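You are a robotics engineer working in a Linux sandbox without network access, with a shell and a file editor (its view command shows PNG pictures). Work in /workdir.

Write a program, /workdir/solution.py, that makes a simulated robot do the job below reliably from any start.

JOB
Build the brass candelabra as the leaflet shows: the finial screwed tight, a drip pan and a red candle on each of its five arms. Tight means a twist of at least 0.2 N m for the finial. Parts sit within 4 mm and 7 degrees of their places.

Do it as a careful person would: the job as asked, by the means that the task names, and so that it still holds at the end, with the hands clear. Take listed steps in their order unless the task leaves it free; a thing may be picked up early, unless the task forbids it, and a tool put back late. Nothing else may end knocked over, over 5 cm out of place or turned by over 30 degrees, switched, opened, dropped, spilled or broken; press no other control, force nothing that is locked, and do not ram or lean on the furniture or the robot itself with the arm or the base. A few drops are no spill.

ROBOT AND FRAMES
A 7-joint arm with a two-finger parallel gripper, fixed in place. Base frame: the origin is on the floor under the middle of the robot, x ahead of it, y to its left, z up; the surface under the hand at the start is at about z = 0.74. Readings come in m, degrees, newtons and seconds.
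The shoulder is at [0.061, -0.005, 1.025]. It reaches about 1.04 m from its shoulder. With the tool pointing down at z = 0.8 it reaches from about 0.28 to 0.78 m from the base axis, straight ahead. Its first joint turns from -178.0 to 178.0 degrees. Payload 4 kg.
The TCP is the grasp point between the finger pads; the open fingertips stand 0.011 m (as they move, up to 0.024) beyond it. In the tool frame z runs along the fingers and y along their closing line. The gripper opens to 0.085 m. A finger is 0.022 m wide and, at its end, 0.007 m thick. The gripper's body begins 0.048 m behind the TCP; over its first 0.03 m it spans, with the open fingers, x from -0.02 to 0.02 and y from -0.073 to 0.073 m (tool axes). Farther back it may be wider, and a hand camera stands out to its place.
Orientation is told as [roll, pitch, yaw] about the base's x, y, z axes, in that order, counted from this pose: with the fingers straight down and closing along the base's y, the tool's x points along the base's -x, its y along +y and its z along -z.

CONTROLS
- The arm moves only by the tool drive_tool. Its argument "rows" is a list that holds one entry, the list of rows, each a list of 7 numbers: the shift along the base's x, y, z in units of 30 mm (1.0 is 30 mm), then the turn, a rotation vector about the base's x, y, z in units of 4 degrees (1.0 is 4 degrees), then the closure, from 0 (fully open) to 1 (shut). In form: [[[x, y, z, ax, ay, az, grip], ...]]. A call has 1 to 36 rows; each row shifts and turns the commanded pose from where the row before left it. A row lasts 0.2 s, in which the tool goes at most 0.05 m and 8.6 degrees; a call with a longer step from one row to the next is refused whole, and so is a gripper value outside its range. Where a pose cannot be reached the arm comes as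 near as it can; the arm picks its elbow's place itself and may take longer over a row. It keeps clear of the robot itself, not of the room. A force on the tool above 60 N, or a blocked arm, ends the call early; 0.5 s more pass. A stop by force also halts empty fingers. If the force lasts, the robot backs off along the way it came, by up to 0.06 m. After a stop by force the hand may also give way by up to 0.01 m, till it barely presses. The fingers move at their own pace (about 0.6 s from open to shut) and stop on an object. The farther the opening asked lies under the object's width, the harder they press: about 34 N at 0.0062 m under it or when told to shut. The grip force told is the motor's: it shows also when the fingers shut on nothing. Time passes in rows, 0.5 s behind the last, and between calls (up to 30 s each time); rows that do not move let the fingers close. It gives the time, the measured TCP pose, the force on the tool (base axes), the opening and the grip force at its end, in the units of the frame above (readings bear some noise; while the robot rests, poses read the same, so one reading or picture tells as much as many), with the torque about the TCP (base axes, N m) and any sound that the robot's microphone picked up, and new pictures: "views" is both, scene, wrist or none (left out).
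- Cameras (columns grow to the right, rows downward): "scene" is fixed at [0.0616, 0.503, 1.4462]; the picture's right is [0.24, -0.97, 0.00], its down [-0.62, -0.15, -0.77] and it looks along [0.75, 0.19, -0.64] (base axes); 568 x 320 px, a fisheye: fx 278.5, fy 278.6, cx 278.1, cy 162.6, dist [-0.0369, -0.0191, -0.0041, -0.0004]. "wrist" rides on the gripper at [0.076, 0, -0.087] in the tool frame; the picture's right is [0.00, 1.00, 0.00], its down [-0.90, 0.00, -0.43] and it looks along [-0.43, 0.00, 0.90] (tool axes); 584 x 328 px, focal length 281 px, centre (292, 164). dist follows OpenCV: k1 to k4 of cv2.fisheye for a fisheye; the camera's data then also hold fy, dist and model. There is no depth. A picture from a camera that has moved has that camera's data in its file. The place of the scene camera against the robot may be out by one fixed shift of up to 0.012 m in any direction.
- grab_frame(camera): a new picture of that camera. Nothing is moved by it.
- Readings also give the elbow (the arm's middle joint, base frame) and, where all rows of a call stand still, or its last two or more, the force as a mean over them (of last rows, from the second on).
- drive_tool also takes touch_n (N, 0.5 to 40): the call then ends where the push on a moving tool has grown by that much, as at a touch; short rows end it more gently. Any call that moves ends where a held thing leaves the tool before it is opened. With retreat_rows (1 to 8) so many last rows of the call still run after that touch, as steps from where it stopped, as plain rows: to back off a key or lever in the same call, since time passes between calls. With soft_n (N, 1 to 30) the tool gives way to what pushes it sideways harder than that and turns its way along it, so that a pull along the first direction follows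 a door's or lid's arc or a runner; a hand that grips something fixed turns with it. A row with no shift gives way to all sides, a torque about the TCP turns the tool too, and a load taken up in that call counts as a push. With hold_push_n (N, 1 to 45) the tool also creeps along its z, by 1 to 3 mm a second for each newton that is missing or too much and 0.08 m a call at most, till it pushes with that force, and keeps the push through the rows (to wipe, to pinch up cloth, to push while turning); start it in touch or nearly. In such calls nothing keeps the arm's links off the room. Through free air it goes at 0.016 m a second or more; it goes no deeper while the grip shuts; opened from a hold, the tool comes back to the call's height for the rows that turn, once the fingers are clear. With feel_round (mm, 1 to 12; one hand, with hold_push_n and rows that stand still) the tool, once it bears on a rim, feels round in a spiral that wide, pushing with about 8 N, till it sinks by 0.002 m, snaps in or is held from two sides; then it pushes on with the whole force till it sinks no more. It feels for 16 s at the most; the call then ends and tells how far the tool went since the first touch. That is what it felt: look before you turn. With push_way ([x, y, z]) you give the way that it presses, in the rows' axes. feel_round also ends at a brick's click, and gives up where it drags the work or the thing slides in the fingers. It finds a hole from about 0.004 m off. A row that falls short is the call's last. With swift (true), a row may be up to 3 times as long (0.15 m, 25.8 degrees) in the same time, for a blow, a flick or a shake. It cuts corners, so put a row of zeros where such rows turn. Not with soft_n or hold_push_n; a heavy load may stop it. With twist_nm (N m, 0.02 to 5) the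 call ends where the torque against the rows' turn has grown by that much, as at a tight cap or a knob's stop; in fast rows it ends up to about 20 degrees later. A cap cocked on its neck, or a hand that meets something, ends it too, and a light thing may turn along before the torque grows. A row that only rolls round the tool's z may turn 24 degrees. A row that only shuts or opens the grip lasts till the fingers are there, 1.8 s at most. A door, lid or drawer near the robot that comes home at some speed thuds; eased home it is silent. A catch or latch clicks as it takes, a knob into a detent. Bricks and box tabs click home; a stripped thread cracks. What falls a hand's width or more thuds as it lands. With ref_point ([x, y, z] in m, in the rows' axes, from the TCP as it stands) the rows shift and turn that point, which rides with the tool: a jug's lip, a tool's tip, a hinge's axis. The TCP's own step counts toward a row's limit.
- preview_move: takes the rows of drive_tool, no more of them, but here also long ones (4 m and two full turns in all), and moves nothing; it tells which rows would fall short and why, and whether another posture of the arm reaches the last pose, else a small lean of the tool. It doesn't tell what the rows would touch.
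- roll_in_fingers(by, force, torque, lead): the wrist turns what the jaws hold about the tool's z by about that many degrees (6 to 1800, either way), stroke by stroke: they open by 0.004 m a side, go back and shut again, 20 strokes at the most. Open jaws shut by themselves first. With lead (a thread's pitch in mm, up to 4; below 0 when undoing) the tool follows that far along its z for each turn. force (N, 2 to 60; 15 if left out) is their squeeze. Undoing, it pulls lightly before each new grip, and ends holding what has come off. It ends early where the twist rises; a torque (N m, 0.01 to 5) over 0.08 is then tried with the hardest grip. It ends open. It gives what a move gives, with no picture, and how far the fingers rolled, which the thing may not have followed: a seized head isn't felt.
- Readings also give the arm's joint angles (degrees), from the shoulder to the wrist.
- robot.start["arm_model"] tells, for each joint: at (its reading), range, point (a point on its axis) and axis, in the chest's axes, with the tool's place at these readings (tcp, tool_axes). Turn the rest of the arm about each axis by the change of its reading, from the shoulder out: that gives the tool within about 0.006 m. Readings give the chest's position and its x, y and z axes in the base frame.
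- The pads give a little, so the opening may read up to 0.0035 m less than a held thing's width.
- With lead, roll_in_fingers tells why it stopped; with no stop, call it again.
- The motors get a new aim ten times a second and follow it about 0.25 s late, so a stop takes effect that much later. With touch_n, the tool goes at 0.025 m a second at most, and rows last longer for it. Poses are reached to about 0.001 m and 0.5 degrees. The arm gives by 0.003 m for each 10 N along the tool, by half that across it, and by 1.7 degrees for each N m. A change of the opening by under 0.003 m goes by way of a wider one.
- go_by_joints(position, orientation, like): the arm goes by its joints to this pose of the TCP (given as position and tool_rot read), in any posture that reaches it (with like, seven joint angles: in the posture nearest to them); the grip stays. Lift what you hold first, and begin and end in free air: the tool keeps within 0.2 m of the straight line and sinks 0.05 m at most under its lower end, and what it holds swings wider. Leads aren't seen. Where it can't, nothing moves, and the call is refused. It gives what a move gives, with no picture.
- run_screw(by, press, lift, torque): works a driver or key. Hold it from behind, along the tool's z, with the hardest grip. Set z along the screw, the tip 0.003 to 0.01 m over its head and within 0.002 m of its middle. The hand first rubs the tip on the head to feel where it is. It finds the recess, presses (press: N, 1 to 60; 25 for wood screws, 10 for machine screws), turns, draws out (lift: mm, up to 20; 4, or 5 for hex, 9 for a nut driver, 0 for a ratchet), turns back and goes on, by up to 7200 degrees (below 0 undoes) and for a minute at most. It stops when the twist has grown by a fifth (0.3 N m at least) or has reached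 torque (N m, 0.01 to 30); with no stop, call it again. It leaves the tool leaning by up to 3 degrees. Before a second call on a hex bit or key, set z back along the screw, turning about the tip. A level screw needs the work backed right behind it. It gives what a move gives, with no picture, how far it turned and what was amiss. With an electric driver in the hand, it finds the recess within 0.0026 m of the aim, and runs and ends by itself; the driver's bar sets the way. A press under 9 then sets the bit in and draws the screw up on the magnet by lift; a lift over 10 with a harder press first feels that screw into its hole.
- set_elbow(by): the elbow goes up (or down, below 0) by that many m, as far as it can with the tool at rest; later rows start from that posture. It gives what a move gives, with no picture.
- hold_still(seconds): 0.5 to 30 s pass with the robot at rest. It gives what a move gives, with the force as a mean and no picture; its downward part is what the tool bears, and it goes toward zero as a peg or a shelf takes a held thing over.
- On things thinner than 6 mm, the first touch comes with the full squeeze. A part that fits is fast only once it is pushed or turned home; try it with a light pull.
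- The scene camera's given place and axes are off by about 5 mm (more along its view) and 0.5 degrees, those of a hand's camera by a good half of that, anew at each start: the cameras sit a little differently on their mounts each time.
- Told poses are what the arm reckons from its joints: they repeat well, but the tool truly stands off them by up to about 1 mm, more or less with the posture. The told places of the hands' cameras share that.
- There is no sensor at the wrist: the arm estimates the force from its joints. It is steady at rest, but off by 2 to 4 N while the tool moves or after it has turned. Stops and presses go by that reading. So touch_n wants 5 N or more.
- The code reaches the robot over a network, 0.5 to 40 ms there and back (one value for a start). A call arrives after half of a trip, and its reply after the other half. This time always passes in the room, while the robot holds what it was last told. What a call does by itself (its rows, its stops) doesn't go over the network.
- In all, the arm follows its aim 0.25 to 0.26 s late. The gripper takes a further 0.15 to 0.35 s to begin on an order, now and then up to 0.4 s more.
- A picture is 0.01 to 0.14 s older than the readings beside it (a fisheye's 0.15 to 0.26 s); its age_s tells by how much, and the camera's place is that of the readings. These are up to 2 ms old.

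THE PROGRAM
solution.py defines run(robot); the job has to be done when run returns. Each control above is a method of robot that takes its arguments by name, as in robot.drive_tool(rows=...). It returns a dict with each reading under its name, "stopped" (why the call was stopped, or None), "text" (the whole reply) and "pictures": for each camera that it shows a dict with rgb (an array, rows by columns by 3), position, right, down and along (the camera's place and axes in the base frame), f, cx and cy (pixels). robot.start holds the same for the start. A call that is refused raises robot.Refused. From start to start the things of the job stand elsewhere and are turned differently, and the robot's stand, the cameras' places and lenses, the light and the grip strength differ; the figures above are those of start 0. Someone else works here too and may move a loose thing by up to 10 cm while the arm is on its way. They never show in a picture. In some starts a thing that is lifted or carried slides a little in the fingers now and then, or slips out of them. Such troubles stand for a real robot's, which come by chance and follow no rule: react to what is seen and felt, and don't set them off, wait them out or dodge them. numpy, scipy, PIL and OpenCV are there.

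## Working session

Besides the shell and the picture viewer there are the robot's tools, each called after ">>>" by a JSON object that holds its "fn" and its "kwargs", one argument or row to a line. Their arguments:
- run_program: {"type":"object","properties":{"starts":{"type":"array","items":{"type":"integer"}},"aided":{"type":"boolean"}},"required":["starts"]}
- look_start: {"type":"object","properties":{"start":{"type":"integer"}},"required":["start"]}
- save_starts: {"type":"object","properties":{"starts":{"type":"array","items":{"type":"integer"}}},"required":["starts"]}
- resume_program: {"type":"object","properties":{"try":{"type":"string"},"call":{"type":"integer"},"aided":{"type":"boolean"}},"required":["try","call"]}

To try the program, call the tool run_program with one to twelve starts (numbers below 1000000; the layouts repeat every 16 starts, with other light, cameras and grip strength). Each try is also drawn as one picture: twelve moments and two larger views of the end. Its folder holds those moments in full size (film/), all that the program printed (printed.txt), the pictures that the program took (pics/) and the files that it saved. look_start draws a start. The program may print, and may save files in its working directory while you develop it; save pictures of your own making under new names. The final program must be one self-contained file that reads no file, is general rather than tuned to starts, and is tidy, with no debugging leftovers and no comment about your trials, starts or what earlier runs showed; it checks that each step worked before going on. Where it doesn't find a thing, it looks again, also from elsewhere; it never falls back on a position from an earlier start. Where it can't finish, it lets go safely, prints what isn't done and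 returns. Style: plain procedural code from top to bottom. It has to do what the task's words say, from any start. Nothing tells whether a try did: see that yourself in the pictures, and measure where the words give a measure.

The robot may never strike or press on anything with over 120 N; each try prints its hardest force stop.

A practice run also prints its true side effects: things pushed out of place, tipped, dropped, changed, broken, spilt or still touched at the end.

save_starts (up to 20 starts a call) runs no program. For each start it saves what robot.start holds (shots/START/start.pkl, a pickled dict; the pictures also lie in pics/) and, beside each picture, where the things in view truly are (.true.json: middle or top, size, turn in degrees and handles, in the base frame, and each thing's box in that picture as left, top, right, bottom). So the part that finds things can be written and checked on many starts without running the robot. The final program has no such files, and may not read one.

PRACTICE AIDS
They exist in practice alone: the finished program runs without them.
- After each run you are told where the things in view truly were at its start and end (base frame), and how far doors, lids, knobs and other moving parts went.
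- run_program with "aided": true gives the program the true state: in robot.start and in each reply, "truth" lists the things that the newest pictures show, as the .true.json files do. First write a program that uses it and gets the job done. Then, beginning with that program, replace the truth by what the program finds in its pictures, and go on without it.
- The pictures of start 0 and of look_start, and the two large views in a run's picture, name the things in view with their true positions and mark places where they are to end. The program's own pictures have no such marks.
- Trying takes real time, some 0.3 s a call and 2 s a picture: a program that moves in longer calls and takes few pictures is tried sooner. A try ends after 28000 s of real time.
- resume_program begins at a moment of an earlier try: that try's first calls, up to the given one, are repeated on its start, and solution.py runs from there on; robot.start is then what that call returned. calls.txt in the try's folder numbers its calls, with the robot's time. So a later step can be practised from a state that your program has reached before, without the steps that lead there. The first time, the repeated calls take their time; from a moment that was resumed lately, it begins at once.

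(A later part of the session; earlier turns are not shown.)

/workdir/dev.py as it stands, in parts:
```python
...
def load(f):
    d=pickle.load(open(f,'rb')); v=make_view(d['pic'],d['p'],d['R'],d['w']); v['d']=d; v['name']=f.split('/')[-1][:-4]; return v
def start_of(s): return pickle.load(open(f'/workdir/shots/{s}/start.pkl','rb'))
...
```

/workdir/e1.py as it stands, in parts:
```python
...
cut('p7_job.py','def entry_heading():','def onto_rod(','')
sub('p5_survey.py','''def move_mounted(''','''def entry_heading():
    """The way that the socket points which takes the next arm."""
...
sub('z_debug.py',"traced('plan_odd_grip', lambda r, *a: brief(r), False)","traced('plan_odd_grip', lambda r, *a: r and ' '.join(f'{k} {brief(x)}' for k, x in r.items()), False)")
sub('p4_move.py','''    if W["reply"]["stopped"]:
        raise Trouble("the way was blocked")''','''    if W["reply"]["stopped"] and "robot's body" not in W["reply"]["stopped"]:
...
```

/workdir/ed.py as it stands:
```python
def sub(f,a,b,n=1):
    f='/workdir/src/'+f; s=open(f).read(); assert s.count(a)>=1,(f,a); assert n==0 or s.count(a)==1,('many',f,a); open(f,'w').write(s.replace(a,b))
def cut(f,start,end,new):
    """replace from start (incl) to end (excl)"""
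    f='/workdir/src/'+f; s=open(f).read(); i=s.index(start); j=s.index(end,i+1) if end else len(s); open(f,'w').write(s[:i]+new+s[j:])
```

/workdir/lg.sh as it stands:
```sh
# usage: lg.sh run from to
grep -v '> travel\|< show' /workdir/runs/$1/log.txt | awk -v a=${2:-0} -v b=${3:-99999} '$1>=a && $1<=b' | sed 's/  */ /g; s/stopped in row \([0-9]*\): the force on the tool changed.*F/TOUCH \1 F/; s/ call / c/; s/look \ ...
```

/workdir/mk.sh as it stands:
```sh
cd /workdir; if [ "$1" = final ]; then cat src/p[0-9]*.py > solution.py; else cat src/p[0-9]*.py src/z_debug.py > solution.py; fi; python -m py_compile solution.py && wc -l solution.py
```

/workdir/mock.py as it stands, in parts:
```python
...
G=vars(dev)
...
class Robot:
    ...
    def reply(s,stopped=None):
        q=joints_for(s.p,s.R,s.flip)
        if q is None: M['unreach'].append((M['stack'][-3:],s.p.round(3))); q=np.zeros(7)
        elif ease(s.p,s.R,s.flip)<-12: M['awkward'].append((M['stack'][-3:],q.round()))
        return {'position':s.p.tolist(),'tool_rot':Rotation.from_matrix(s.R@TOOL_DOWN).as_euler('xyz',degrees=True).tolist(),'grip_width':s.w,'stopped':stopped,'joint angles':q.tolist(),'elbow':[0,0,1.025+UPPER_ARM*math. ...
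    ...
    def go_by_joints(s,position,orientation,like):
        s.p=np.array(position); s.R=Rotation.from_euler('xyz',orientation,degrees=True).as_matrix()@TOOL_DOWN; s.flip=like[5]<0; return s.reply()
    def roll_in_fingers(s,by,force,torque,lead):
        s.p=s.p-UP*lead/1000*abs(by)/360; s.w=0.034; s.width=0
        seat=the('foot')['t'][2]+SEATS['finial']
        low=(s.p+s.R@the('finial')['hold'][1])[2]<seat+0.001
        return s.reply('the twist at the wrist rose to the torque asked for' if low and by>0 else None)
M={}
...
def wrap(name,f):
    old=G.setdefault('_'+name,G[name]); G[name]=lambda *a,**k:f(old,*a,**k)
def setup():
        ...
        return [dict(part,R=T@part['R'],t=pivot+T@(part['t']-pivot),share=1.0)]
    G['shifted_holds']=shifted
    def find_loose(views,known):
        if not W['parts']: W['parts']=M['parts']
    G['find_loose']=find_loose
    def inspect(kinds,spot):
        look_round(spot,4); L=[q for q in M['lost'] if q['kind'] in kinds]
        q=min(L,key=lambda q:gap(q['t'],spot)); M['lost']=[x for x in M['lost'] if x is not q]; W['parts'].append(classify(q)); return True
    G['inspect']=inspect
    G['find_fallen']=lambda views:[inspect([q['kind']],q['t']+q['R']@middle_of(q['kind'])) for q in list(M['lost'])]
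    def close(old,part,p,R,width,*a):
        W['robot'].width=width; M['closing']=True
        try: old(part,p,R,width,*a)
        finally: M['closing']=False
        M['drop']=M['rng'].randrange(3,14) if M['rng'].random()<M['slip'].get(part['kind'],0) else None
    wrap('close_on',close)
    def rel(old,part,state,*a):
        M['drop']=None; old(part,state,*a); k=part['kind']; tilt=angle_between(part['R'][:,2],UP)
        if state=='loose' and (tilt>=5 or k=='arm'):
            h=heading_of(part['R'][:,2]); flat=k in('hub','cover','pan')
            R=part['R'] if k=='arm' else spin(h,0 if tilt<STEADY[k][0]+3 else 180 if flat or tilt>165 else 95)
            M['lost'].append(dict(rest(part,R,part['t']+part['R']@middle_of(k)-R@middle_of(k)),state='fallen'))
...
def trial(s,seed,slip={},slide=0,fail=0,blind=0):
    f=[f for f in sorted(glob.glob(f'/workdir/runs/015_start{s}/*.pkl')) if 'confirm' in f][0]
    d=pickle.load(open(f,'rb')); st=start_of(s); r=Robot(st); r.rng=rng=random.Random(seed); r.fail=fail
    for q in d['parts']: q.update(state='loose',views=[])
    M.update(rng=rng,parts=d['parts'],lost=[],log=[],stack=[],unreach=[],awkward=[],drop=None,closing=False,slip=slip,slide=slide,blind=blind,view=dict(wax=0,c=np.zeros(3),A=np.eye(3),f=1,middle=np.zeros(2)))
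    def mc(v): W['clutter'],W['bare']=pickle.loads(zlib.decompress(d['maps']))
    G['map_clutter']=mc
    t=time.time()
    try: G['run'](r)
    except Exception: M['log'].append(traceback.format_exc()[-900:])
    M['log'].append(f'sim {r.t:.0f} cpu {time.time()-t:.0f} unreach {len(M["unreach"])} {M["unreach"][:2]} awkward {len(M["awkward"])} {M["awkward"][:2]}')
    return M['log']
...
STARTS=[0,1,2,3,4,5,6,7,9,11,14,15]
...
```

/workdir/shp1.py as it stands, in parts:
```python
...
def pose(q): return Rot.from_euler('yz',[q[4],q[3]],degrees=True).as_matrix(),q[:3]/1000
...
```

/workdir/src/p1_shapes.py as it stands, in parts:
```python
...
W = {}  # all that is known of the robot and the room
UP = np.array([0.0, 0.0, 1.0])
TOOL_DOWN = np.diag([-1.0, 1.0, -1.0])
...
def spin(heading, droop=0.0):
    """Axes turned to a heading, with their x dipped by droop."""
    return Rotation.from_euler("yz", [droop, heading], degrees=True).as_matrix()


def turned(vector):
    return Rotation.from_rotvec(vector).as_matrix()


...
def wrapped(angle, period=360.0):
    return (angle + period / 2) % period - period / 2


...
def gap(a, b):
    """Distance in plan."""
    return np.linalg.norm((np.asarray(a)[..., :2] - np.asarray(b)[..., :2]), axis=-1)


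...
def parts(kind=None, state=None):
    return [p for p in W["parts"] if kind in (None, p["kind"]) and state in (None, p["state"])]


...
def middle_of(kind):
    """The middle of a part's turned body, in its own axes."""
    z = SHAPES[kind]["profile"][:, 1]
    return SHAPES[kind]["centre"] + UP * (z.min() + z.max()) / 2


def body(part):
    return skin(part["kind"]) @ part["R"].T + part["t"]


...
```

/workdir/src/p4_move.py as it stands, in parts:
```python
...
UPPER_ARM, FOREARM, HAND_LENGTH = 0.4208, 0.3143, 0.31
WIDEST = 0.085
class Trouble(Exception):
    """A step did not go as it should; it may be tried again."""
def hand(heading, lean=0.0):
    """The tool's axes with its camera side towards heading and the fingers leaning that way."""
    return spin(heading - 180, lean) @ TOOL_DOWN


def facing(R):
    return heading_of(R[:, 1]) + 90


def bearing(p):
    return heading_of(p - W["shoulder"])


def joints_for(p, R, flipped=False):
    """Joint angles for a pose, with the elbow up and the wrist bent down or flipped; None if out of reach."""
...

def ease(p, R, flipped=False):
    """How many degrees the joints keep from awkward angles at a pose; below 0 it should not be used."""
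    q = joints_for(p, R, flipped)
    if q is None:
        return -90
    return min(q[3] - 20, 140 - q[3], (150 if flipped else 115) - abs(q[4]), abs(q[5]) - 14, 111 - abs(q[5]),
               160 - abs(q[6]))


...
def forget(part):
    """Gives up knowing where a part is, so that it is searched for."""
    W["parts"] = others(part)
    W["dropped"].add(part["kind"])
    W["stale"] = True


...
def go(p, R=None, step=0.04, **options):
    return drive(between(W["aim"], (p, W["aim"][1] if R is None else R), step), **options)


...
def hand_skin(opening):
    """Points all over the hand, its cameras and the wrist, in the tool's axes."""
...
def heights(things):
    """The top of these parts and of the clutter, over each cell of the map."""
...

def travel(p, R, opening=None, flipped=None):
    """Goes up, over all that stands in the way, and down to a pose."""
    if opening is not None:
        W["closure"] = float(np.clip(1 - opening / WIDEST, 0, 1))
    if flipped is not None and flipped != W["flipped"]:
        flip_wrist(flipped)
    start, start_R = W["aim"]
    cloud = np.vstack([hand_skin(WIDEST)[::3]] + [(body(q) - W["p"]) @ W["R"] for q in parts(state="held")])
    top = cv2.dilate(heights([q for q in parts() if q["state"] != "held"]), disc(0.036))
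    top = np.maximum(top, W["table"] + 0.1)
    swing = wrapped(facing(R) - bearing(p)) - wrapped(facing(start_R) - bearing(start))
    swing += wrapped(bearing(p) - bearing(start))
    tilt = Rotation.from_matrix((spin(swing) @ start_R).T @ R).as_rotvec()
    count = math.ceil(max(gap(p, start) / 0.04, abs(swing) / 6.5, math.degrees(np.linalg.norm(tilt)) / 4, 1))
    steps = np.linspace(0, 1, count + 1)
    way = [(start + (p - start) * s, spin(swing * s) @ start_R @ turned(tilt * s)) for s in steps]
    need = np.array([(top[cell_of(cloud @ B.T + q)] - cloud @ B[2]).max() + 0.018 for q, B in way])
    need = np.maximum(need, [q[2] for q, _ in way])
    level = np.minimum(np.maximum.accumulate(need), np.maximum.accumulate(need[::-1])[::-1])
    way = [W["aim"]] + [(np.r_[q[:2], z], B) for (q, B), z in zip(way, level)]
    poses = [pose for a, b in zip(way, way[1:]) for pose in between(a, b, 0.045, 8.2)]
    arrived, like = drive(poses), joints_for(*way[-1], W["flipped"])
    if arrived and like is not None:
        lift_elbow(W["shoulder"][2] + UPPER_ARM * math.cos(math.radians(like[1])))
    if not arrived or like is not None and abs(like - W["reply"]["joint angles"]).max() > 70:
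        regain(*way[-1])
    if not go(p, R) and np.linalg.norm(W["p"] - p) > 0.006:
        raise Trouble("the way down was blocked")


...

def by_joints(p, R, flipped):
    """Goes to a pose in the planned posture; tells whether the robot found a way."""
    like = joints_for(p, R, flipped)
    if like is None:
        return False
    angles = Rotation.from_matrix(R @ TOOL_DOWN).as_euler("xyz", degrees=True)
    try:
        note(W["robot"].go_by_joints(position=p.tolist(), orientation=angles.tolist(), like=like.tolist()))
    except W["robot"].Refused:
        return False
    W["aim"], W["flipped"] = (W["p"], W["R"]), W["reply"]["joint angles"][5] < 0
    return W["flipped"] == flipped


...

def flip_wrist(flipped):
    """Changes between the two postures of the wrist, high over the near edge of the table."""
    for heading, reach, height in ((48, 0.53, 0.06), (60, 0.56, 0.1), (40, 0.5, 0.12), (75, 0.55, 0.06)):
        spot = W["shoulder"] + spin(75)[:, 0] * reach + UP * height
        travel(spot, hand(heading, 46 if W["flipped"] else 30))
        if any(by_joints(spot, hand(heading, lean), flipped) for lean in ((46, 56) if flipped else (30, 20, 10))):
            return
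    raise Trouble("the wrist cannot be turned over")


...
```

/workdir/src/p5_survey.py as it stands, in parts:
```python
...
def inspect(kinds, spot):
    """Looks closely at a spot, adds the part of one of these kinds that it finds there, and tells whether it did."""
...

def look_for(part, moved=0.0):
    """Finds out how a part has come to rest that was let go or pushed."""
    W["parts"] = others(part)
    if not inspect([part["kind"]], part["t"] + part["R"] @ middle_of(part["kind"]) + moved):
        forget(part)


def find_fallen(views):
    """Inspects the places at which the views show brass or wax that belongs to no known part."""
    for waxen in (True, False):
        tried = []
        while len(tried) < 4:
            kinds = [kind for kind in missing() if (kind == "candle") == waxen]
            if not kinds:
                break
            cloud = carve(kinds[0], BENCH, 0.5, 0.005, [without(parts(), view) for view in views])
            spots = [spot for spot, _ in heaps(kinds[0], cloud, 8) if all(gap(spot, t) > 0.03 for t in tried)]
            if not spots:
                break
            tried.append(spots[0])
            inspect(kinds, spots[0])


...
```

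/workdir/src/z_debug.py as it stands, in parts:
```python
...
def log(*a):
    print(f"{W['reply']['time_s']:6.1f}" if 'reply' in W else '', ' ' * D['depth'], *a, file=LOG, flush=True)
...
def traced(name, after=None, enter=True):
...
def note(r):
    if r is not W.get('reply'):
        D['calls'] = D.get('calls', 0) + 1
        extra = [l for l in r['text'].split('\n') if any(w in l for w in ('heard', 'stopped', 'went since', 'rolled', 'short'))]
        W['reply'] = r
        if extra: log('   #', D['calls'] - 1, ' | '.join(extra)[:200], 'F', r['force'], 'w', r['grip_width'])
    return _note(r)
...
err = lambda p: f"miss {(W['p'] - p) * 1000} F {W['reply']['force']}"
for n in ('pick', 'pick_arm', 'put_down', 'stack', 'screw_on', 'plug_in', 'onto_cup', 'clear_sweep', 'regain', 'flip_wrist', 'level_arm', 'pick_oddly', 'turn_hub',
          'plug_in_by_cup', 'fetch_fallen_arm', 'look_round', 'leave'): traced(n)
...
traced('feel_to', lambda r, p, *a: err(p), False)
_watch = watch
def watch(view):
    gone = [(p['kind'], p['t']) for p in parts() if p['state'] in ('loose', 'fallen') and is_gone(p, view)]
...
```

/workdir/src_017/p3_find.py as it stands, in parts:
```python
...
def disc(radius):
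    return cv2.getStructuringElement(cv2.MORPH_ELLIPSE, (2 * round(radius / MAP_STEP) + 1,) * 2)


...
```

```bash
cd /workdir; sh lg.sh 018_start24 0 9999 200 | grep -v "^ *[0-9.]* pic\|elbow \[" | head -120
```

```text
 400.0 > survey
 432.6 < find_rod [325. 534.9 740.4] 0.77 err [-1. 0.9 0.4] tilt 0.0/0 yaw -71.6/-43.0
 457.1 > inspect [arm] [136.3 833.3 792.1]
 457.1 > look_round [136.3 833.3 792.1] 4
 494.5 < find_tumbled arm merit 0.80 err [-1.7 -0.7 0.3] tilt 5.3/5 yaw 43.2/43.0
 494.5 < inspect True arm loose [ 61.8 758.5 805.5] err [-1.7 -0.7 0.3] tilt 5.3/5 yaw 43.2/43.0
 494.5 < survey fix [-4.1 0.8 -3.9] [0.4 0.2 0.4] table 0.7404 missing [] fallen []
 494.5 > clear_sweep
 494.5 > pick_arm arm
 494.5 > flip_wrist True
 507.6 > regain [ 197.1 511.9 1084.8] h48/l30
 533.2 < confirm 0.91 err [-1.4 -0.6 0.2] tilt 5.3/5 yaw 43.1/43.0
 536.0 < feel_to miss [ 0.3 -0.7 -0.5] F [-0.9, 0.2, 0.1]
 537.7 < close_on w 0.012 miss [-0.2 -0.7 -0. ] F [-0.9, -0.1, -0.2]
 540.3 > plug_in arm
 544.5 < study_hold 0.80 err [-0.8 -0.7 0.6] tilt 1.0/1 yaw 45.9/46.0 hold [-15.4 -0.5 22.3] w 0.012 sag 0
 544.5 < find_rod [325.1 533.6 740.4] 0.71 err [-0.9 -0.4 0.4] tilt 0.0/0 yaw -71.1/-43.0
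 544.5 < find_hub 0.83 off rod [ 0.3 -0.2 91. ] err [-0.3 -0.6 -0.5] tilt 1.3/2 yaw -98.8/-171.0
 551.1 < settle miss [-0.2 0.1 -0.7] F [0.4, -0.1, -1.1]
 555.1 < feel_to miss [-0.2 0.1 -0.4] F [-0.5, 0.8, -1.2]
 557.4 < settle miss [ 0. 0.1 -0.1] F [-0.4, 0.1, -1.2]
 558.5 < feel_to miss [-0.3 0.4 -0.2] F [-0.9, 0.2, -1.4]
 558.5 < enter True miss [-0.3 0.4 -6.2] F [-0.9, 0.2, -1.4]
 559.5 < feel_to miss [-0.6 0.4 1.8] F [-0.5, 1.3, 1.4]
 573.3 < sits True arm [0.21] err [3.1 6.6 0.9] tilt 2.5/4 yaw -26.4/-33.0
 573.3 > clear_sweep
 573.3 > pick_arm arm
 577.5 < confirm 0.81 err [-1.9 -1.7 2.5] tilt 3.7/4 yaw 43.1/43.0
 580.3 < feel_to miss [-0.2 -0.2 -0.5] F [0.4, 0.3, -1.0]
 582.0 < close_on w 0.012 miss [-0.2 -0.4 -0.2] F [0.6, -0.4, 0.2]
 584.7 > plug_in arm
 588.4 < study_hold 0.72 err [-0.7 -0.4 1.1] tilt 47.1/47 yaw 47.1/47.0 hold [-16.8 0. 17.2] w 0.012 sag 48
 588.4 > level_arm arm
 588.4 < free_place [[ 70. 590. 740.4],h-30/l180,True]
 600.3 > regain [ 83. 582.5 974.7] h150/l50
 602.5 # 94 heard: thud F [-1.9, -1.9, -0.4] w 0.0
 602.5 !! regain the arm slipped out of the fingers w 0.0 shut 0.012
 602.5 > survey
 602.5 > flip_wrist False
 611.4 # 95 heard: thud F [-0.6, 0.0, -1.1] w 0.0852
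 611.4 > regain [ 197.1 511.9 1084.8] h48/l46
 662.4 < find_rod [324.9 534.7 740.4] 0.73 err [-1.1 0.7 0.4] tilt 0.0/0 yaw -142.8/-43.0
 687.1 > inspect [arm] [-43.7 663.2 761.7]
 687.1 > look_round [-43.7 663.2 761.7] 4
 725.8 < find_tumbled arm merit 0.75 err [-1.8 -0. -0.5] tilt 167.6/168 yaw -19.5/-20.0
 725.8 < inspect True arm fallen [-139.9 698. 752.8] err [-1.8 -0. -0.5] tilt 167.6/168 yaw -19.5/-20.0
 725.8 < survey fix [-4.1 0.8 -3.9] [0.4 0.2 0.4] table 0.7404 missing [] fallen [arm]
 725.8 < plan_odd_grip p [-74.9 677.9 814.9] R h-19/l47 pivot [ 65.9 0. -38.8] width 0.0095 purpose put down worth 3.78 flipped False way [ 0. 0. 1000.]
 725.8 > pick_oddly arm view
 747.9 < feel_to miss [-0.3 -0.4 0.4] F [-0.1, 0.1, -0.1]
 749.4 < close_on w 0.0084 miss [-0.3 -0.5 0.5] F [-0.6, 0.1, 0.2]
 753.9 < feel_to miss [-0.5 -0.6 0.1] F [0.5, 0.4, -1.5]
 753.9 > put_down arm
 753.9 < free_place [[-30. 630. 740.4],h90/l180,False]
 757.0 # 157 out of reach, approached as far as the arm can: row 6 (row 6: joint 4 at its end (1 is at the shoulder); short by 0.002 m and 5.0 degrees) F [1.1, -0.2, -0.9] w 0.0084
 758.1 # 158 out of reach, approached as far as the arm can: row 1 (row 1: joint 4 at its end (1 is at the shoulder); short by 0.002 m and 6.0 degrees) F [1.0, 0.0, -1.4] w 0.0084
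 759.2 > regain [ -2.9 651. 936.3] h-90/l44
 760.7 # 160 out of reach, approached as far as the arm can: row 1 (row 1: joint 4 at its end (1 is at the shoulder); short by 0.011 m and 0.0 degrees) F [1.4, -0.4, -2.0] w 0.0084
 769.8 < study_hold 0.37 err [-1.5 0.8 -0.9] tilt 133.6/135 yaw -74.3/-74.0 hold [-1.9 0.6 92.1] w 0.0084 sag -108
 776.0 < feel_to miss [-0.3 0.6 0.2] F [0.1, 0.2, -1.1]
 779.0 > inspect [arm] [-32.7 599.4 782.9]
 779.0 > look_round [-32.7 599.4 782.9] 4
 784.3 # 170 out of reach, approached as far as the arm can: row 9 (row 9: joint 7 at its end (1 is at the shoulder); short by 0.004 m and 6.0 degrees) F [-0.2, 1.3, -1.4] w 0.0848
 785.0 # 171 out of reach, approached as far as the arm can: row 1 (row 1: joint 7 at its end (1 is at the shoulder); short by 0.004 m and 6.0 degrees) F [-0.1, 1.3, -0.8] w 0.0848
 786.1 > regain [-110.6 536.6 873.5] h39/l60
 786.9 # 173 out of reach, approached as far as the arm can: row 1 (row 1: joint 7 at its end (1 is at the shoulder); short by 0.031 m and 0.0 degrees) F [0.0, 1.5, -1.2] w 0.0848
 788.7 # 175 out of reach, approached as far as the arm can: row 1 (row 1: joint 7 at its end (1 is at the shoulder); short by 0.004 m and 5.0 degrees) F [-0.3, 1.3, -1.1] w 0.0848
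 792.9 # 177 out of reach, approached as far as the arm can: row 12 (row 12: joint 5, 7 at its end (1 is at the shoulder); short by 0.006 m and 7.0 degrees) F [-0.4, -0.1, -3.5] w 0.0848
 794.0 !! travel the way down was blocked w 0.0848 shut 0.0084
 794.0 > clear_sweep
 794.0 > pick_arm arm
 794.0 > flip_wrist True
 795.6 # 179 out of reach, approached as far as the arm can: row 5 (row 5: joint 5, 7 at its end (1 is at the shoulder); short by 0.007 m and 3.0 degrees) F [-1.6, 0.1, -3.4] w 0.034
 796.7 > regain [ 197.1 511.9 1084.8] h48/l30
 798.0 # 181 out of reach, approached as far as the arm can: row 4 (row 4: the arm would meet the robot's body; short by 0.019 m and 0.0 degrees) F [-0.5, 0.6, -3.0] w 0.034
 799.9 # 183 out of reach, approached as far as the arm can: row 1 (row 1: the arm would meet the robot's body; short by 0.02 m and 7.0 degrees) F [-0.4, 0.3, -2.9] w 0.034
 801.7 # 185 out of reach, approached as far as the arm can: row 1 (row 1: the arm would meet the robot's body; short by 0.02 m and 7.0 degrees) F [-0.5, 0.3, -3.1] w 0.034
 802.8 !! travel the way down was blocked w 0.034 shut 0.0084
 802.8 > clear_sweep
 802.8 > pick_arm arm
 802.8 > flip_wrist True
 803.8 # 187 out of reach, approached as far as the arm can: row 2 (row 2: the arm would meet the robot's body; short by 0.009 m and 3.0 degrees) F [-1.8, 0.0, -2.8] w 0.034
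 804.9 > regain [ 197.1 511.9 1084.8] h48/l30
 805.6 # 189 out of reach, approached as far as the arm can: row 1 (row 1: the arm would meet the robot's body; short by 0.018 m and 0.0 degrees) F [-2.0, -0.1, -2.6] w 0.034
 807.4 # 191 out of reach, approached as far as the arm can: row 1 (row 1: the arm would meet the robot's body; short by 0.02 m and 7.0 degrees) F [-2.2, 0.0, -2.7] w 0.034
 809.2 # 193 out of reach, approached as far as the arm can: row 1 (row 1: the arm would meet the robot's body; short by 0.02 m and 7.0 degrees) F [-2.1, -0.1, -2.7] w 0.034
 810.4 !! travel the way down was blocked w 0.034 shut 0.0084
 810.4 > clear_sweep
 810.4 > pick_arm arm
 810.4 > flip_wrist True
 811.3 # 195 out of reach, approached as far as the arm can: row 2 (row 2: the arm would meet the robot's body; short by 0.02 m and 7.0 degrees) F [-2.0, -0.1, -2.6] w 0.034
 812.4 > regain [ 197.1 511.9 1084.8] h48/l30
 813.1 # 197 out of reach, approached as far as the arm can: row 1 (row 1: the arm would meet the robot's body; short by 0.018 m and 0.0 degrees) F [-2.0, -0.1, -2.6] w 0.034
 815.0 # 199 out of reach, approached as far as the arm can: row 1 (row 1: the arm would meet the robot's body; short by 0.02 m and 7.0 degrees) F [-2.0, 0.0, -2.5] w 0.034
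 816.8 # 201 out of reach, approached as far as the arm can: row 1 (row 1: the arm would meet the robot's body; short by 0.02 m and 7.0 degrees) F [-2.1, -0.2, -2.4] w 0.034
 817.9 !! travel the way down was blocked w 0.034 shut 0.0084
 817.9 > clear_sweep
 817.9 > pick_arm arm
 817.9 > flip_wrist True
 818.9 # 203 out of reach, approached as far as the arm can: row 2 (row 2: the arm would meet the robot's body; short by 0.02 m and 7.0 degrees) F [-2.1, -0.4, -2.3] w 0.034
 820.0 > regain [ 197.1 511.9 1084.8] h48/l30
 820.7 # 205 out of reach, approached as far as the arm can: row 1 (row 1: the arm would meet the robot's body; short by 0.018 m and 0.0 degrees) F [-2.1, -0.6, -2.3] w 0.034
 857.3 < confirm 0.84 err [-1.3 -0.3 -0.2] tilt 3.8/4 yaw 43.2/43.0
 860.3 < feel_to miss [ 0.3 -0. -0.1] F [0.3, 1.0, 0.4]
 861.8 < close_on w 0.012 miss [-0.1 -0. -0.2] F [-0.3, 0.9, -0.1]
 864.6 > plug_in arm
 868.5 < study_hold 0.83 err [-1.2 0. 0.2] tilt 1.1/1 yaw 39.0/39.0 hold [-15.4 -0.1 22.2] w 0.012 sag -0
 868.5 < find_rod [325.2 533.7 740.4] 0.64 err [-0.8 -0.3 0.4] tilt 0.0/0 yaw -149.3/-43.0
 868.5 < find_hub 0.79 off rod [ 0.2 0.3 91. ] err [-0.6 -0.4 -0.5] tilt 2.2/4 yaw -177.6/111.0
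 875.5 < settle miss [-0.1 0.2 -0.2] F [0.8, 0.2, -0.7]
 879.6 < feel_to miss [-0.7 0.3 0.2] F [-1.6, 2.1, -1.0]
 885.1 < settle miss [-0.8 0.3 0.6] F [-3.5, 3.4, -0.2]
 886.5 < feel_to miss [-0.4 0.6 0.1] F [-2.3, 5.6, 0.2]
 886.5 < enter True miss [-0.4 0.6 -5.9] F [-2.3, 5.6, 0.2]
 887.5 < feel_to miss [0.4 0.2 0.3] F [-1.3, 2.4, 1.1]
 899.7 < sits True arm [0.53] err [-2. -1.9 2.5] tilt 1.9/4 yaw -26.4/-25.0
 899.7 > clear_sweep
 899.7 > pick_arm arm
 905.4 < confirm 0.86 err [-1.3 -0.7 0.1] tilt 3.8/4 yaw 43.2/43.0
 908.4 < feel_to miss [-0.1 0.1 -0.3] F [1.4, 0.9, 1.5]
```

```bash
cd /workdir && sh lg.sh 018_start24 908 9999 170 | grep -v "^ *[0-9.]* pic\|elbow \[\|settle\|feel_to\|find_rod\|find_hub" | head -50; grep "look 0" runs/018_start24/log.txt | awk '$1>480 && $1<870' | sed 's/  */ /g' | cut -c1-100 | grep -v survey; awk '$1>=494 && $1<=535' runs/018_start24/log.txt | sed 's/  */ /g' | cut -c1-200; awk '$2>=494 && $2<=535' runs/018_start24/calls.txt; tail -1 runs/018_start24/log.txt
```

```text
 909.9 < close_on w 0.012 miss [-0. -0.1 -0.2] F [1.4, 0.2, 1.9]
 912.5 > plug_in arm
 916.2 < study_hold 0.74 err [-1.8 -1.5 1.5] tilt 3.1/3 yaw 45.5/45.0 hold [-15.8 -0.2 21.6] w 0.012 sag -1
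 931.4 < enter True miss [-0.4 0.6 -6.1] F [-1.0, 0.5, -0.6]
 945.7 < sits True arm [0.41] err [-2. -1.1 3.3] tilt 1.0/2 yaw -26.4/-25.0
 945.7 > survey
 945.7 > flip_wrist False
1012.5 > inspect [arm] [ 15.7 623.6 762.5]
1012.5 > look_round [ 15.7 623.6 762.5] 4
1048.2 > regain [ 60.5 557.5 874. ] h124/l48
1065.3 < find_tumbled arm merit 0.79 err [-2.2 0.3 -0.9] tilt 75.8/75 yaw -55.7/-56.0
1065.3 < inspect True arm fallen [-31.4 717.4 748.4] err [-2.2 0.3 -0.9] tilt 75.8/75 yaw -55.7/-56.0
1065.3 < survey fix [-4.1 0.8 -3.9] [0.4 0.2 0.4] table 0.7404 missing [] fallen [arm]
1065.3 > clear_sweep
1065.3 > fetch_fallen_arm arm
1065.3 < plan_odd_grip p [ 2.4 615.9 775. ] R h213/l28 pivot [103.7 0. 23. ] width 0.0266 purpose put down worth 14.52 flipped False way [ 0. 0. 1000.]
1065.3 < plan_socket [96,False]
1065.3 > turn_hub 49.92
1082.2 > regain [431.4 484.3 962.1] h-25/l20
1086.1 < find_cup 0.72 cup [437.8 480.4 882.1] err [-0.9 0.9 0.3] tilt 1.8/2 yaw -25.6/-25.0
1095.8 > study_candelabra
1098.9 > regain [ 273.2 499.9 1035.6] h34/l35
1122.2 < study_candelabra 0.82 err [-38.2 83.9 5. ] tilt 1.7/2 yaw 168.7/-120.0; 0.82 err [-0.6 0.7 2. ] tilt 1.1/2 yaw -119.9/-120.0; 0.85 err [-1.1 0.3 1.9] tilt 0.4/2 
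1122.2 > pick_oddly arm view
1133.7 < close_on w 0.0268 miss [ 0.5 -0.1 0.7] F [0.0, -0.1, 0.3]
1138.2 > plug_in_by_cup arm
1147.5 < study_hold 0.75 err [-1.6 -0.1 1.7] tilt 2.4/3 yaw 95.9/96.0 hold [-11.4 102.9 35.5] w 0.0268 sag -174
1160.0 < see_peg depth -11.7 share 0.66 err [-0.7 -0.5 2.1] tilt 2.9/3 yaw 95.8/96.0
1162.0 < see_peg depth -3.6 share 0.70 err [-1.7 -0.1 2.2] tilt 2.7/2 yaw 95.0/95.0
1168.3 < see_peg depth 6.2 share 0.74 err [-1.5 0.5 1.9] tilt 1.4/1 yaw 96.4/96.0
1176.4 < sits True arm [0.41] err [-1.3 -1.2 -2.5] tilt 2.0/2 yaw 97.2/97.0
1176.4 > turn_hub 2.43
1176.4 > study_candelabra
1192.2 < study_candelabra 0.82 err [-67.5 -61.7 0.7] tilt 1.7/2 yaw 169.2/97.0; 0.83 err [-0.3 0.1 1.7] tilt 0.9/2 yaw -119.1/-119.0; 0.83 err [-1.7 0.7 1.8] tilt 1.0/1 y
1192.2 end; real 1540 cpu 127 MB 260
 481.2 look 013_inspect_look_round call 41 q [ 82 62 -11 33 11 62 -3]
 484.3 look 014_inspect_look_round call 44 q [81 49 -9 67 13 28 -9]
 494.5 look 015_inspect_look_round call 48 q [ 54 57 -20 84 -88 29 132]
 533.2 look 016_pick_arm_confirm call 57 q [ 102 56 -8 60 -121 -56 88]
 544.5 look 017_plug_in_show call 65 q [ 91 17 0 120 -94 -33 62]
 573.3 look 018_plug_in_verify call 79 q [ 72 23 -1 111 -91 -21 72]
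 577.5 look 019_pick_arm_confirm call 82 q [ 93 42 -7 94 -103 -42 66]
 588.4 look 020_plug_in_show call 90 q [ 89 17 -3 122 -89 -34 56]
 707.0 look 032_inspect_look_round call 138 q [ 105 43 -22 108 100 49 -134]
 714.0 look 033_inspect_look_round call 142 q [ 96 66 -16 24 14 91 -3]
 717.7 look 034_inspect_look_round call 145 q [ 90 39 -15 87 18 32 -14]
 725.8 look 035_inspect_look_round call 149 q [ 58 58 -11 76 -56 68 128]
 745.1 look 036_pick_oddly call 152 q [ 97 55 31 67 -76 77 -68]
 769.8 look 037_put_down_show call 165 q [ 72 47 -12 94 -66 30 -122]
 857.3 look 038_pick_arm_confirm call 213 q [ 99 51 -8 74 -114 -50 77]
 868.5 look 039_plug_in_show call 221 q [ 92 21 -3 116 -100 -41 60]
 494.5 look 015_inspect_look_round call 48 q [ 54 57 -20 84 -88 29 132]
 494.5 < find_tumbled arm merit 0.80 err [-1.7 -0.7 0.3] tilt 5.3/5 yaw 43.2/43.0
 494.5 < inspect True arm loose [ 61.8 758.5 805.5] err [-1.7 -0.7 0.3] tilt 5.3/5 yaw 43.2/43.0
 494.5 < survey fix [-4.1 0.8 -3.9] [0.4 0.2 0.4] table 0.7404 missing [] fallen []
 494.5 > clear_sweep
 494.5 > pick_arm arm
 494.5 > travel [ 58.3 755.8 902.3] h43/l45 0.034 True
 494.5 > flip_wrist True
 494.5 > travel [ 197.1 511.9 1084.8] h48/l30
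 507.6 > regain [ 197.1 511.9 1084.8] h48/l30
 533.2 look 016_pick_arm_confirm call 57 q [ 102 56 -8 60 -121 -56 88]
 533.2 < confirm 0.91 err [-1.4 -0.6 0.2] tilt 5.3/5 yaw 43.1/43.0
244 494.5 s drive_tool
245 507.6 s drive_tool
246 508.3 s drive_tool
247 519.5 s go_by_joints
248 520.2 s drive_tool
249 521.0 s drive_tool
250 529.4 s go_by_joints
251 531.8 s drive_tool
252 532.5 s drive_tool
253 533.2 s drive_tool
254 534.3 s drive_tool
1192.2  end; real 1540 cpu 127 MB 260
```

```bash
cd /workdir && cat > t21.py <<'EOF'
from dev import *
import re
print([np.round(r).tolist() for r in start_of(0)['arm_model']['range']])
def pose_at(q,s):
    upper = spin(q[0], q[1]); fore = upper @ spin(s*q[2], q[3])
    R = fore @ spin(-q[4], q[5]) @ spin(180 - q[6])
    return W["shoulder"] + UPPER_ARM * upper[:, 2] + FOREARM * fore[:, 2] + HAND_LENGTH * R[:, 2], R
E={1:[],-1:[]}
for l in open('runs/018_start24/log.txt'):
    m=re.search(r'look (\S+) call \d+ q \[(.*)\]',l)
    if m:
        d=pickle.load(open(f'runs/018_start24/{m[1]}.pkl','rb')); W['shoulder']=d['W']['shoulder']; q=np.array(m[2].split(),float)
        for s in E:
            p,R=pose_at(q,s); E[s].append((np.linalg.norm(p-d['p'])*1000,np.degrees(np.linalg.norm(Rotation.from_matrix(R@d['R'].T).as_rotvec()))))
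for s in E: print(s,np.mean(E[s],0),np.max(E[s],0))
EOF
python t21.py; grep -c "> regain" runs/017_*/log.txt; grep -h "out of reach" runs/017_*/log.txt | sed 's/.*(row [0-9]*: //; s/;.*//' | sort | uniq -c
```

```text
[[-175.0, 175.0], [-126.0, 126.0], [-175.0, 175.0], [2.0, 145.0], [-175.0, 175.0], [-117.0, 117.0], [-175.0, 175.0]]
1 [254.64  29.53] [678.42  80.13]
-1 [6.71 0.72] [12.89  1.3 ]
runs/017_start16/log.txt:3
runs/017_start17/log.txt:0
runs/017_start18/log.txt:2
runs/017_start19/log.txt:1
runs/017_start20/log.txt:0
runs/017_start22/log.txt:0
runs/017_start24/log.txt:3
runs/017_start26/log.txt:1
runs/017_start28/log.txt:10
runs/017_start29/log.txt:0
runs/017_start30/log.txt:2
runs/017_start31/log.txt:4
```

```bash
cd /workdir && cat > e3.py <<'EOF'
from ed import *
cut('p4_move.py','def travel(','    need = np.array(','''def swung_way(p, R, swing):
    """Poses along the line to a pose, on which the hand's heading changes by swing."""
    start, start_R = W["aim"]
    tilt = Rotation.from_matrix((spin(swing) @ start_R).T @ R).as_rotvec()
    count = math.ceil(max(gap(p, start) / 0.04, abs(swing) / 6.5, math.degrees(np.linalg.norm(tilt)) / 4, 1))
    return [(start + (p - start) * s, spin(swing * s) @ start_R @ turned(tilt * s))
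            for s in np.linspace(0, 1, count + 1)]


def winds_up(way):
    """Whether the last joint would have to pass its end on this way."""
    angles = [q for q in (joints_for(p, R, W["flipped"]) for p, R in way) if q is not None]
    return any(abs(b[6] - a[6]) > 250 and abs(a[5]) > 20 for a, b in zip(angles, angles[1:]))


def travel(p, R, opening=None, flipped=None):
    """Goes up, over all that stands in the way, and down to a pose."""
    if opening is not None:
        W["closure"] = float(np.clip(1 - opening / WIDEST, 0, 1))
    if flipped is not None and flipped != W["flipped"]:
        flip_wrist(flipped)
    start, start_R = W["aim"]
    cloud = np.vstack([hand_skin(WIDEST)[::3]] + [(body(q) - W["p"]) @ W["R"] for q in parts(state="held")])
    top = cv2.dilate(heights([q for q in parts() if q["state"] != "held"]), disc(0.036))
    top = np.maximum(top, W["table"] + 0.1)
    swing = wrapped(facing(R) - bearing(p)) - wrapped(facing(start_R) - bearing(start))
    swing += wrapped(bearing(p) - bearing(start))
    way = min(swung_way(p, R, swing), swung_way(p, R, swing - math.copysign(360, swing)), key=winds_up)
''')
sub('p4_move.py','''def ease(p, R, flipped=False):''','''def pose_at(q):
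    """The tool's pose at these joint angles."""
    upper = spin(q[0], q[1])
    fore = upper @ spin(-q[2], q[3])
    R = fore @ spin(-q[4], q[5]) @ spin(180 - q[6])
    return W["shoulder"] + UPPER_ARM * upper[:, 2] + FOREARM * fore[:, 2] + HAND_LENGTH * R[:, 2], R


def ease(p, R, flipped=False):''')
cut('p4_move.py','def by_joints(','def flip_wrist(','''def by_joints(p, R, like):
    """Goes to a pose in the posture of these joint angles; tells whether the robot found a way."""
    if like is None:
        return False
    angles = Rotation.from_matrix(R @ TOOL_DOWN).as_euler("xyz", degrees=True)
    try:
        note(W["robot"].go_by_joints(position=p.tolist(), orientation=angles.tolist(), like=like.tolist()))
    except W["robot"].Refused:
        return False
    W["aim"], W["flipped"] = (W["p"], W["R"]), W["reply"]["joint angles"][5] < 0
    return W["flipped"] == (like[5] < 0)


def unwind(flipped):
    """Raises the arm and straightens its wrist, so that the joints can turn back to the middle of their ranges."""
    q = np.array(W["reply"]["joint angles"], float)
    raised = np.array([q[0], 5, q[2], 105, q[4], math.copysign(12, q[5]), q[6]])
    centred = np.array([bearing(W["p"]), 5, 0, 110, 0, -12 if flipped else 12, 0])
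    for like in ((q + raised) / 2, raised, (raised + centred) / 2, centred):
        by_joints(*pose_at(like), like)


def regain(p, R):
    """Brings the arm back into its planned posture, well above everything, and then to the pose."""
    if W["reply"]["stopped"] and "robot's body" not in W["reply"]["stopped"]:
        raise Trouble("the way was blocked")
    flipped, high = W["flipped"], np.r_[p[:2], max(p[2], 1.06)]
    while joints_for(high, R, flipped) is None and high[2] > p[2]:
        high[2] -= 0.01
    go(np.r_[W["p"][:2], max(high[2], W["p"][2])])
    like = joints_for(high, R, flipped)
    if like is not None and not by_joints(high, R, like):
        unwind(flipped)
        halfway = (like + W["reply"]["joint angles"]) / 2
        by_joints(*pose_at(halfway), halfway)
        by_joints(high, R, like)
    go(p, R)


''')
sub('p4_move.py','''        if any(by_joints(spot, hand(heading, lean), flipped) for lean in ((46, 56) if flipped else (30, 20, 10))):
            return''','''        turns = [hand(heading, lean) for lean in ((46, 56) if flipped else (30, 20, 10))]
        if any(by_joints(spot, R, joints_for(spot, R, flipped)) for R in turns):
            return''')
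cut('p5_survey.py','def look_for(','def find_fallen(','''def look_for(part, moved=0.0):
    """Finds out how a part has come to rest that was let go or pushed."""
    stale = W["stale"]
    forget(part)
    W["stale"] = not inspect([part["kind"]], part["t"] + part["R"] @ middle_of(part["kind"]) + moved) or stale


''')
sub('z_debug.py',"'regain', 'flip_wrist',","'regain', 'unwind', 'flip_wrist',")
sub('z_debug.py',"_watch = watch\n","""traced('by_joints', lambda r, p, R, like: f"{r} like {like} now {np.round(W['reply']['joint angles'])}", False)
_winds_up = winds_up
def winds_up(way):
    r = _winds_up(way); D['w'] = D.get('w', 0) + 1
    if r and D['w'] % 2: log('WINDS UP')
    return r
_watch = watch
""")
EOF
python e3.py && sh mk.sh && python lint.py | grep -v "^\['aim" && cat > t22.py <<'EOF'
import mock,sys
from mock import *
import dev
cnt=[0,0]
old=G['winds_up']
def wu(way):
    r=old(way); cnt[0]+=1
    if cnt[0]%2: cnt[1]=r
    elif cnt[1]: M['log'].append(f'WIND alt_bad={r} {M["stack"][-3:]}')
    return r
G['winds_up']=wu
for seed in range(int(sys.argv[1]),int(sys.argv[2])):
    L=trial(STARTS[seed%12],seed,**eval('dict('+sys.argv[3]+')')); sys.stdout.write(f'== {seed}: '+' | '.join(L)[-900:]+'\n'); sys.stdout.flush()
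EOF
(timeout 500 python t22.py 0 6 "" > o1.txt &  timeout 500 python t22.py 6 10 "slip=dict(arm=.3,pan=.1,thick=.3),slide=.1" > o2.txt; wait); cat o1.txt o2.txt
```

```text
2290 solution.py
unused ['run']
long [] 2156
== 0: put pan tilt 0 at [0.11 0.49 0.74] lean 20 flip False | Traceback (most recent call last):
  File "/workdir/mock.py", line 108, in trial
    try: G['run'](r)
         ~~~~~~~~^^^
  File "prog", line 2148, in run
  File "prog", line 2148, in <genexpr>
  File "prog", line 2102, in mount_all
  File "prog", line 2089, in place
  File "/workdir/mock.py", line 51, in <lambda>
    old=G.setdefault('_'+name,G[name]); G[name]=lambda *a,**k:f(old,*a,**k)
                                                              ~^^^^^^^^^^^^
  File "/workdir/mock.py", line 96, in tr
    try: return old(*a,**k)
                ~~~^^^^^^^^
  File "prog", line 1761, in screw_on
  File "prog", line 1743, in roll
KeyError: 'fingers rolled'
 | sim 180 cpu 5 unreach 0 [] awkward 0 []
== 1: put finial tilt 0 at [0.13 0.47 0.74] lean 0 flip False | put slim tilt 0 at [0.09 0.55 0.74] lean 20 flip False | Traceback (most recent call last):
  File "/workdir/mock.py", line 108, in trial
    try: G['run'](r)
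         ~~~~~~~~^^^
  File "prog", line 2148, in run
  File "prog", line 2148, in <genexpr>
  File "prog", line 2102, in mount_all
  File "prog", line 2089, in place
  File "/workdir/mock.py", line 51, in <lambda>
    old=G.setdefault('_'+name,G[name]); G[name]=lambda *a,**k:f(old,*a,**k)
                                                              ~^^^^^^^^^^^^
  File "/workdir/mock.py", line 96, in tr
    try: return old(*a,**k)
                ~~~^^^^^^^^
  File "prog", line 1761, in screw_on
  File "prog", line 1743, in roll
KeyError: 'fingers rolled'
 | sim 184 cpu 7 unreach 0 [] awkward 0 []
== 2: put finial tilt 0 at [0.15 0.45 0.74] lean 0 flip False | Traceback (most recent call last):
  File "/workdir/mock.py", line 108, in trial
    try: G['run'](r)
         ~~~~~~~~^^^
  File "prog", line 2148, in run
  File "prog", line 2148, in <genexpr>
  File "prog", line 2102, in mount_all
  File "prog", line 2089, in place
  File "/workdir/mock.py", line 51, in <lambda>
    old=G.setdefault('_'+name,G[name]); G[name]=lambda *a,**k:f(old,*a,**k)
                                                              ~^^^^^^^^^^^^
  File "/workdir/mock.py", line 96, in tr
    try: return old(*a,**k)
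                ~~~^^^^^^^^
  File "prog", line 1761, in screw_on
  File "prog", line 1743, in roll
KeyError: 'fingers rolled'
 | sim 170 cpu 8 unreach 0 [] awkward 0 []
== 3: put finial tilt 0 at [0.11 0.49 0.74] lean 0 flip False | Traceback (most recent call last):
  File "/workdir/mock.py", line 108, in trial
    try: G['run'](r)
         ~~~~~~~~^^^
  File "prog", line 2148, in run
  File "prog", line 2148, in <genexpr>
  File "prog", line 2102, in mount_all
  File "prog", line 2089, in place
  File "/workdir/mock.py", line 51, in <lambda>
    old=G.setdefault('_'+name,G[name]); G[name]=lambda *a,**k:f(old,*a,**k)
                                                              ~^^^^^^^^^^^^
  File "/workdir/mock.py", line 96, in tr
    try: return old(*a,**k)
                ~~~^^^^^^^^
  File "prog", line 1761, in screw_on
  File "prog", line 1743, in roll
KeyError: 'fingers rolled'
 | sim 178 cpu 7 unreach 0 [] awkward 0 []
== 4: put finial tilt 0 at [0.15 0.45 0.74] lean 0 flip False | Traceback (most recent call last):
  File "/workdir/mock.py", line 108, in trial
    try: G['run'](r)
         ~~~~~~~~^^^
  File "prog", line 2148, in run
  File "prog", line 2148, in <genexpr>
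  File "prog", line 2102, in mount_all
  File "prog", line 2089, in place
  File "/workdir/mock.py", line 51, in <lambda>
    old=G.setdefault('_'+name,G[name]); G[name]=lambda *a,**k:f(old,*a,**k)
                                                              ~^^^^^^^^^^^^
  File "/workdir/mock.py", line 96, in tr
    try: return old(*a,**k)
                ~~~^^^^^^^^
  File "prog", line 1761, in screw_on
  File "prog", line 1743, in roll
KeyError: 'fingers rolled'
 | sim 175 cpu 8 unreach 0 [] awkward 0 []
== 5: put pan tilt 0 at [0.53 0.33 0.74] lean 25 flip False | Traceback (most recent call last):
  File "/workdir/mock.py", line 108, in trial
    try: G['run'](r)
         ~~~~~~~~^^^
  File "prog", line 2148, in run
  File "prog", line 2148, in <genexpr>
  File "prog", line 2102, in mount_all
  File "prog", line 2089, in place
  File "/workdir/mock.py", line 51, in <lambda>
    old=G.setdefault('_'+name,G[name]); G[name]=lambda *a,**k:f(old,*a,**k)
                                                              ~^^^^^^^^^^^^
  File "/workdir/mock.py", line 96, in tr
    try: return old(*a,**k)
                ~~~^^^^^^^^
  File "prog", line 1761, in screw_on
  File "prog", line 1743, in roll
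KeyError: 'fingers rolled'
 | sim 177 cpu 8 unreach 0 [] awkward 0 []
== 6: ] lean 0 flip False | put slim tilt 0 at [0.03 0.61 0.74] lean 20 flip False | put pan tilt 0 at [0.39 0.33 0.74] lean 25 flip False | slide arm -10 | level_arm | slide arm -44 | level_arm | Traceback (most recent call last):
  File "/workdir/mock.py", line 108, in trial
    try: G['run'](r)
         ~~~~~~~~^^^
  File "prog", line 2148, in run
  File "prog", line 2148, in <genexpr>
  File "prog", line 2102, in mount_all
  File "prog", line 2089, in place
  File "/workdir/mock.py", line 51, in <lambda>
    old=G.setdefault('_'+name,G[name]); G[name]=lambda *a,**k:f(old,*a,**k)
                                                              ~^^^^^^^^^^^^
  File "/workdir/mock.py", line 96, in tr
    try: return old(*a,**k)
                ~~~^^^^^^^^
  File "prog", line 1761, in screw_on
  File "prog", line 1743, in roll
KeyError: 'fingers rolled'
 | sim 219 cpu 14 unreach 0 [] awkward 0 []
== 7:        ~~~~~~~~^^^
  File "prog", line 2148, in run
  File "prog", line 2148, in <genexpr>
  File "prog", line 2100, in mount_all
  File "prog", line 2069, in fetch
  File "prog", line 1981, in fetch_arm
  File "/workdir/mock.py", line 51, in <lambda>
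    old=G.setdefault('_'+name,G[name]); G[name]=lambda *a,**k:f(old,*a,**k)
                                                              ~^^^^^^^^^^^^
  File "/workdir/mock.py", line 96, in tr
    try: return old(*a,**k)
                ~~~^^^^^^^^
  File "prog", line 1922, in fetch_fallen_arm
  File "prog", line 1650, in find_odd_grip
  File "prog", line 1173, in look_for
  File "/workdir/mock.py", line 71, in inspect
    q=min(L,key=lambda q:gap(q['t'],spot)); M['lost']=[x for x in M['lost'] if x is not q]; W['parts'].append(classify(q)); return True
ValueError: min() iterable argument is empty
 | sim 264 cpu 23 unreach 0 [] awkward 0 []
== 8: e thick slipped out of the fingers. | pick_oddly | drop thick tilt 0 at [0.15 0.54 0.74] | >> Setback: the thick slipped out of the fingers. | WIND alt_bad=True ['pick', 'travel'] | put cover tilt 0 at [0.09 0.51 0.74] lean 15 flip False | put finial tilt 0 at [0.05 0.61 0.74] lean 0 flip False | put pan tilt 0 at [-0.03  0.63  0.74] lean 25 flip False | drop arm tilt 97 at [0.17 0.91 0.76] | >> Setback: the arm slipped out of the fingers. | >> Setback: there was no room to grip the arm. | >> Setback: there was no room to grip the arm. | >> Setback: there was no room to grip the arm. | >> Setback: there was no room to grip the arm. | >> Setback: there was no room to grip the arm. | >> Not done: arms (4 of 5 on), hub cover (0 of 1 on), slim baluster (0 of 1 on), finial (0 of 1 on), drip pans (0 of 5 on), candles (0 of 5 on), tightening the finial | sim 324 cpu 27 unreach 0 [] awkward 0 []
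== 9:  0.76] lean 15 flip False | pick_oddly | put arm tilt 81 at [0.17 0.54 0.76] lean 15 flip False | turn_hub | pick_oddly | plug_in_by_cup | turn_hub | pick_oddly | plug_in_by_cup | turn_hub | Traceback (most recent call last):
  File "/workdir/mock.py", line 108, in trial
    try: G['run'](r)
         ~~~~~~~~^^^
  File "prog", line 2148, in run
  File "prog", line 2148, in <genexpr>
  File "prog", line 2102, in mount_all
  File "prog", line 2089, in place
  File "/workdir/mock.py", line 51, in <lambda>
    old=G.setdefault('_'+name,G[name]); G[name]=lambda *a,**k:f(old,*a,**k)
                                                              ~^^^^^^^^^^^^
  File "/workdir/mock.py", line 96, in tr
    try: return old(*a,**k)
                ~~~^^^^^^^^
  File "prog", line 1761, in screw_on
  File "prog", line 1743, in roll
KeyError: 'fingers rolled'
 | sim 532 cpu 47 unreach 0 [] awkward 0 []
```

```bash
cd /workdir && python - <<'EOF'
s=open('mock.py').read()
s=s.replace("return s.reply('the twist at the wrist rose to the torque asked for' if low and by>0 else None)","return dict(s.reply('the twist at the wrist rose to the torque asked for' if low and by>0 else None),**{'fingers rolled':by})")
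s=s.replace("    G['inspect']=inspect\n","""    G['inspect']=inspect
    def lf(old,part,moved=0.0):
        if np.ndim(moved): M['lost'].append(dict(part,t=part['t']+moved*0.8)); M['log'].append(f'pushed {part["kind"]} {moved.round(3)}')
        old(part,moved)
    wrap('look_for',lf)
""")
s=s.replace("traceback.format_exc()[-900:]","traceback.format_exc()[-250:]")
open('mock.py','w').write(s)
EOF
sh mk.sh && cat >> solution.py <<'EOF'

def mount_all(kind):
    r = W['robot'].roll_in_fingers(by=20, force=15, torque=0.3, lead=1.25); print(list(r), r.get('fingers rolled')); note(r); W['aim'] = W['p'], W['R']
    for q in ([80, 30, -60, 100, 170, 70, -170], [60, 25, 40, 95, -170, 90, 172], [100, 30, 60, 100, -165, -80, -170]):
        q = np.array(q, float); ok = False
        for mid in ([q[0], 5, q[2], 105, q[4], math.copysign(12, q[5]), q[6]], q):
            mid = np.array(mid, float)
            for s in (0.5, 1):
                m = np.array(W['reply']['joint angles']) * (1 - s) + mid * s; by_joints(*pose_at(m), m)
        print('wound', np.round(W['reply']['joint angles']), W['p'])
        W['flipped'] = False
        regain(np.array([0.3, 0.5, 1.0]), hand(60, 20)); print('after', np.round(W['reply']['joint angles']), W['p'], W['reply']['time_s'])
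    return False
EOF
```

```text
2290 solution.py
```

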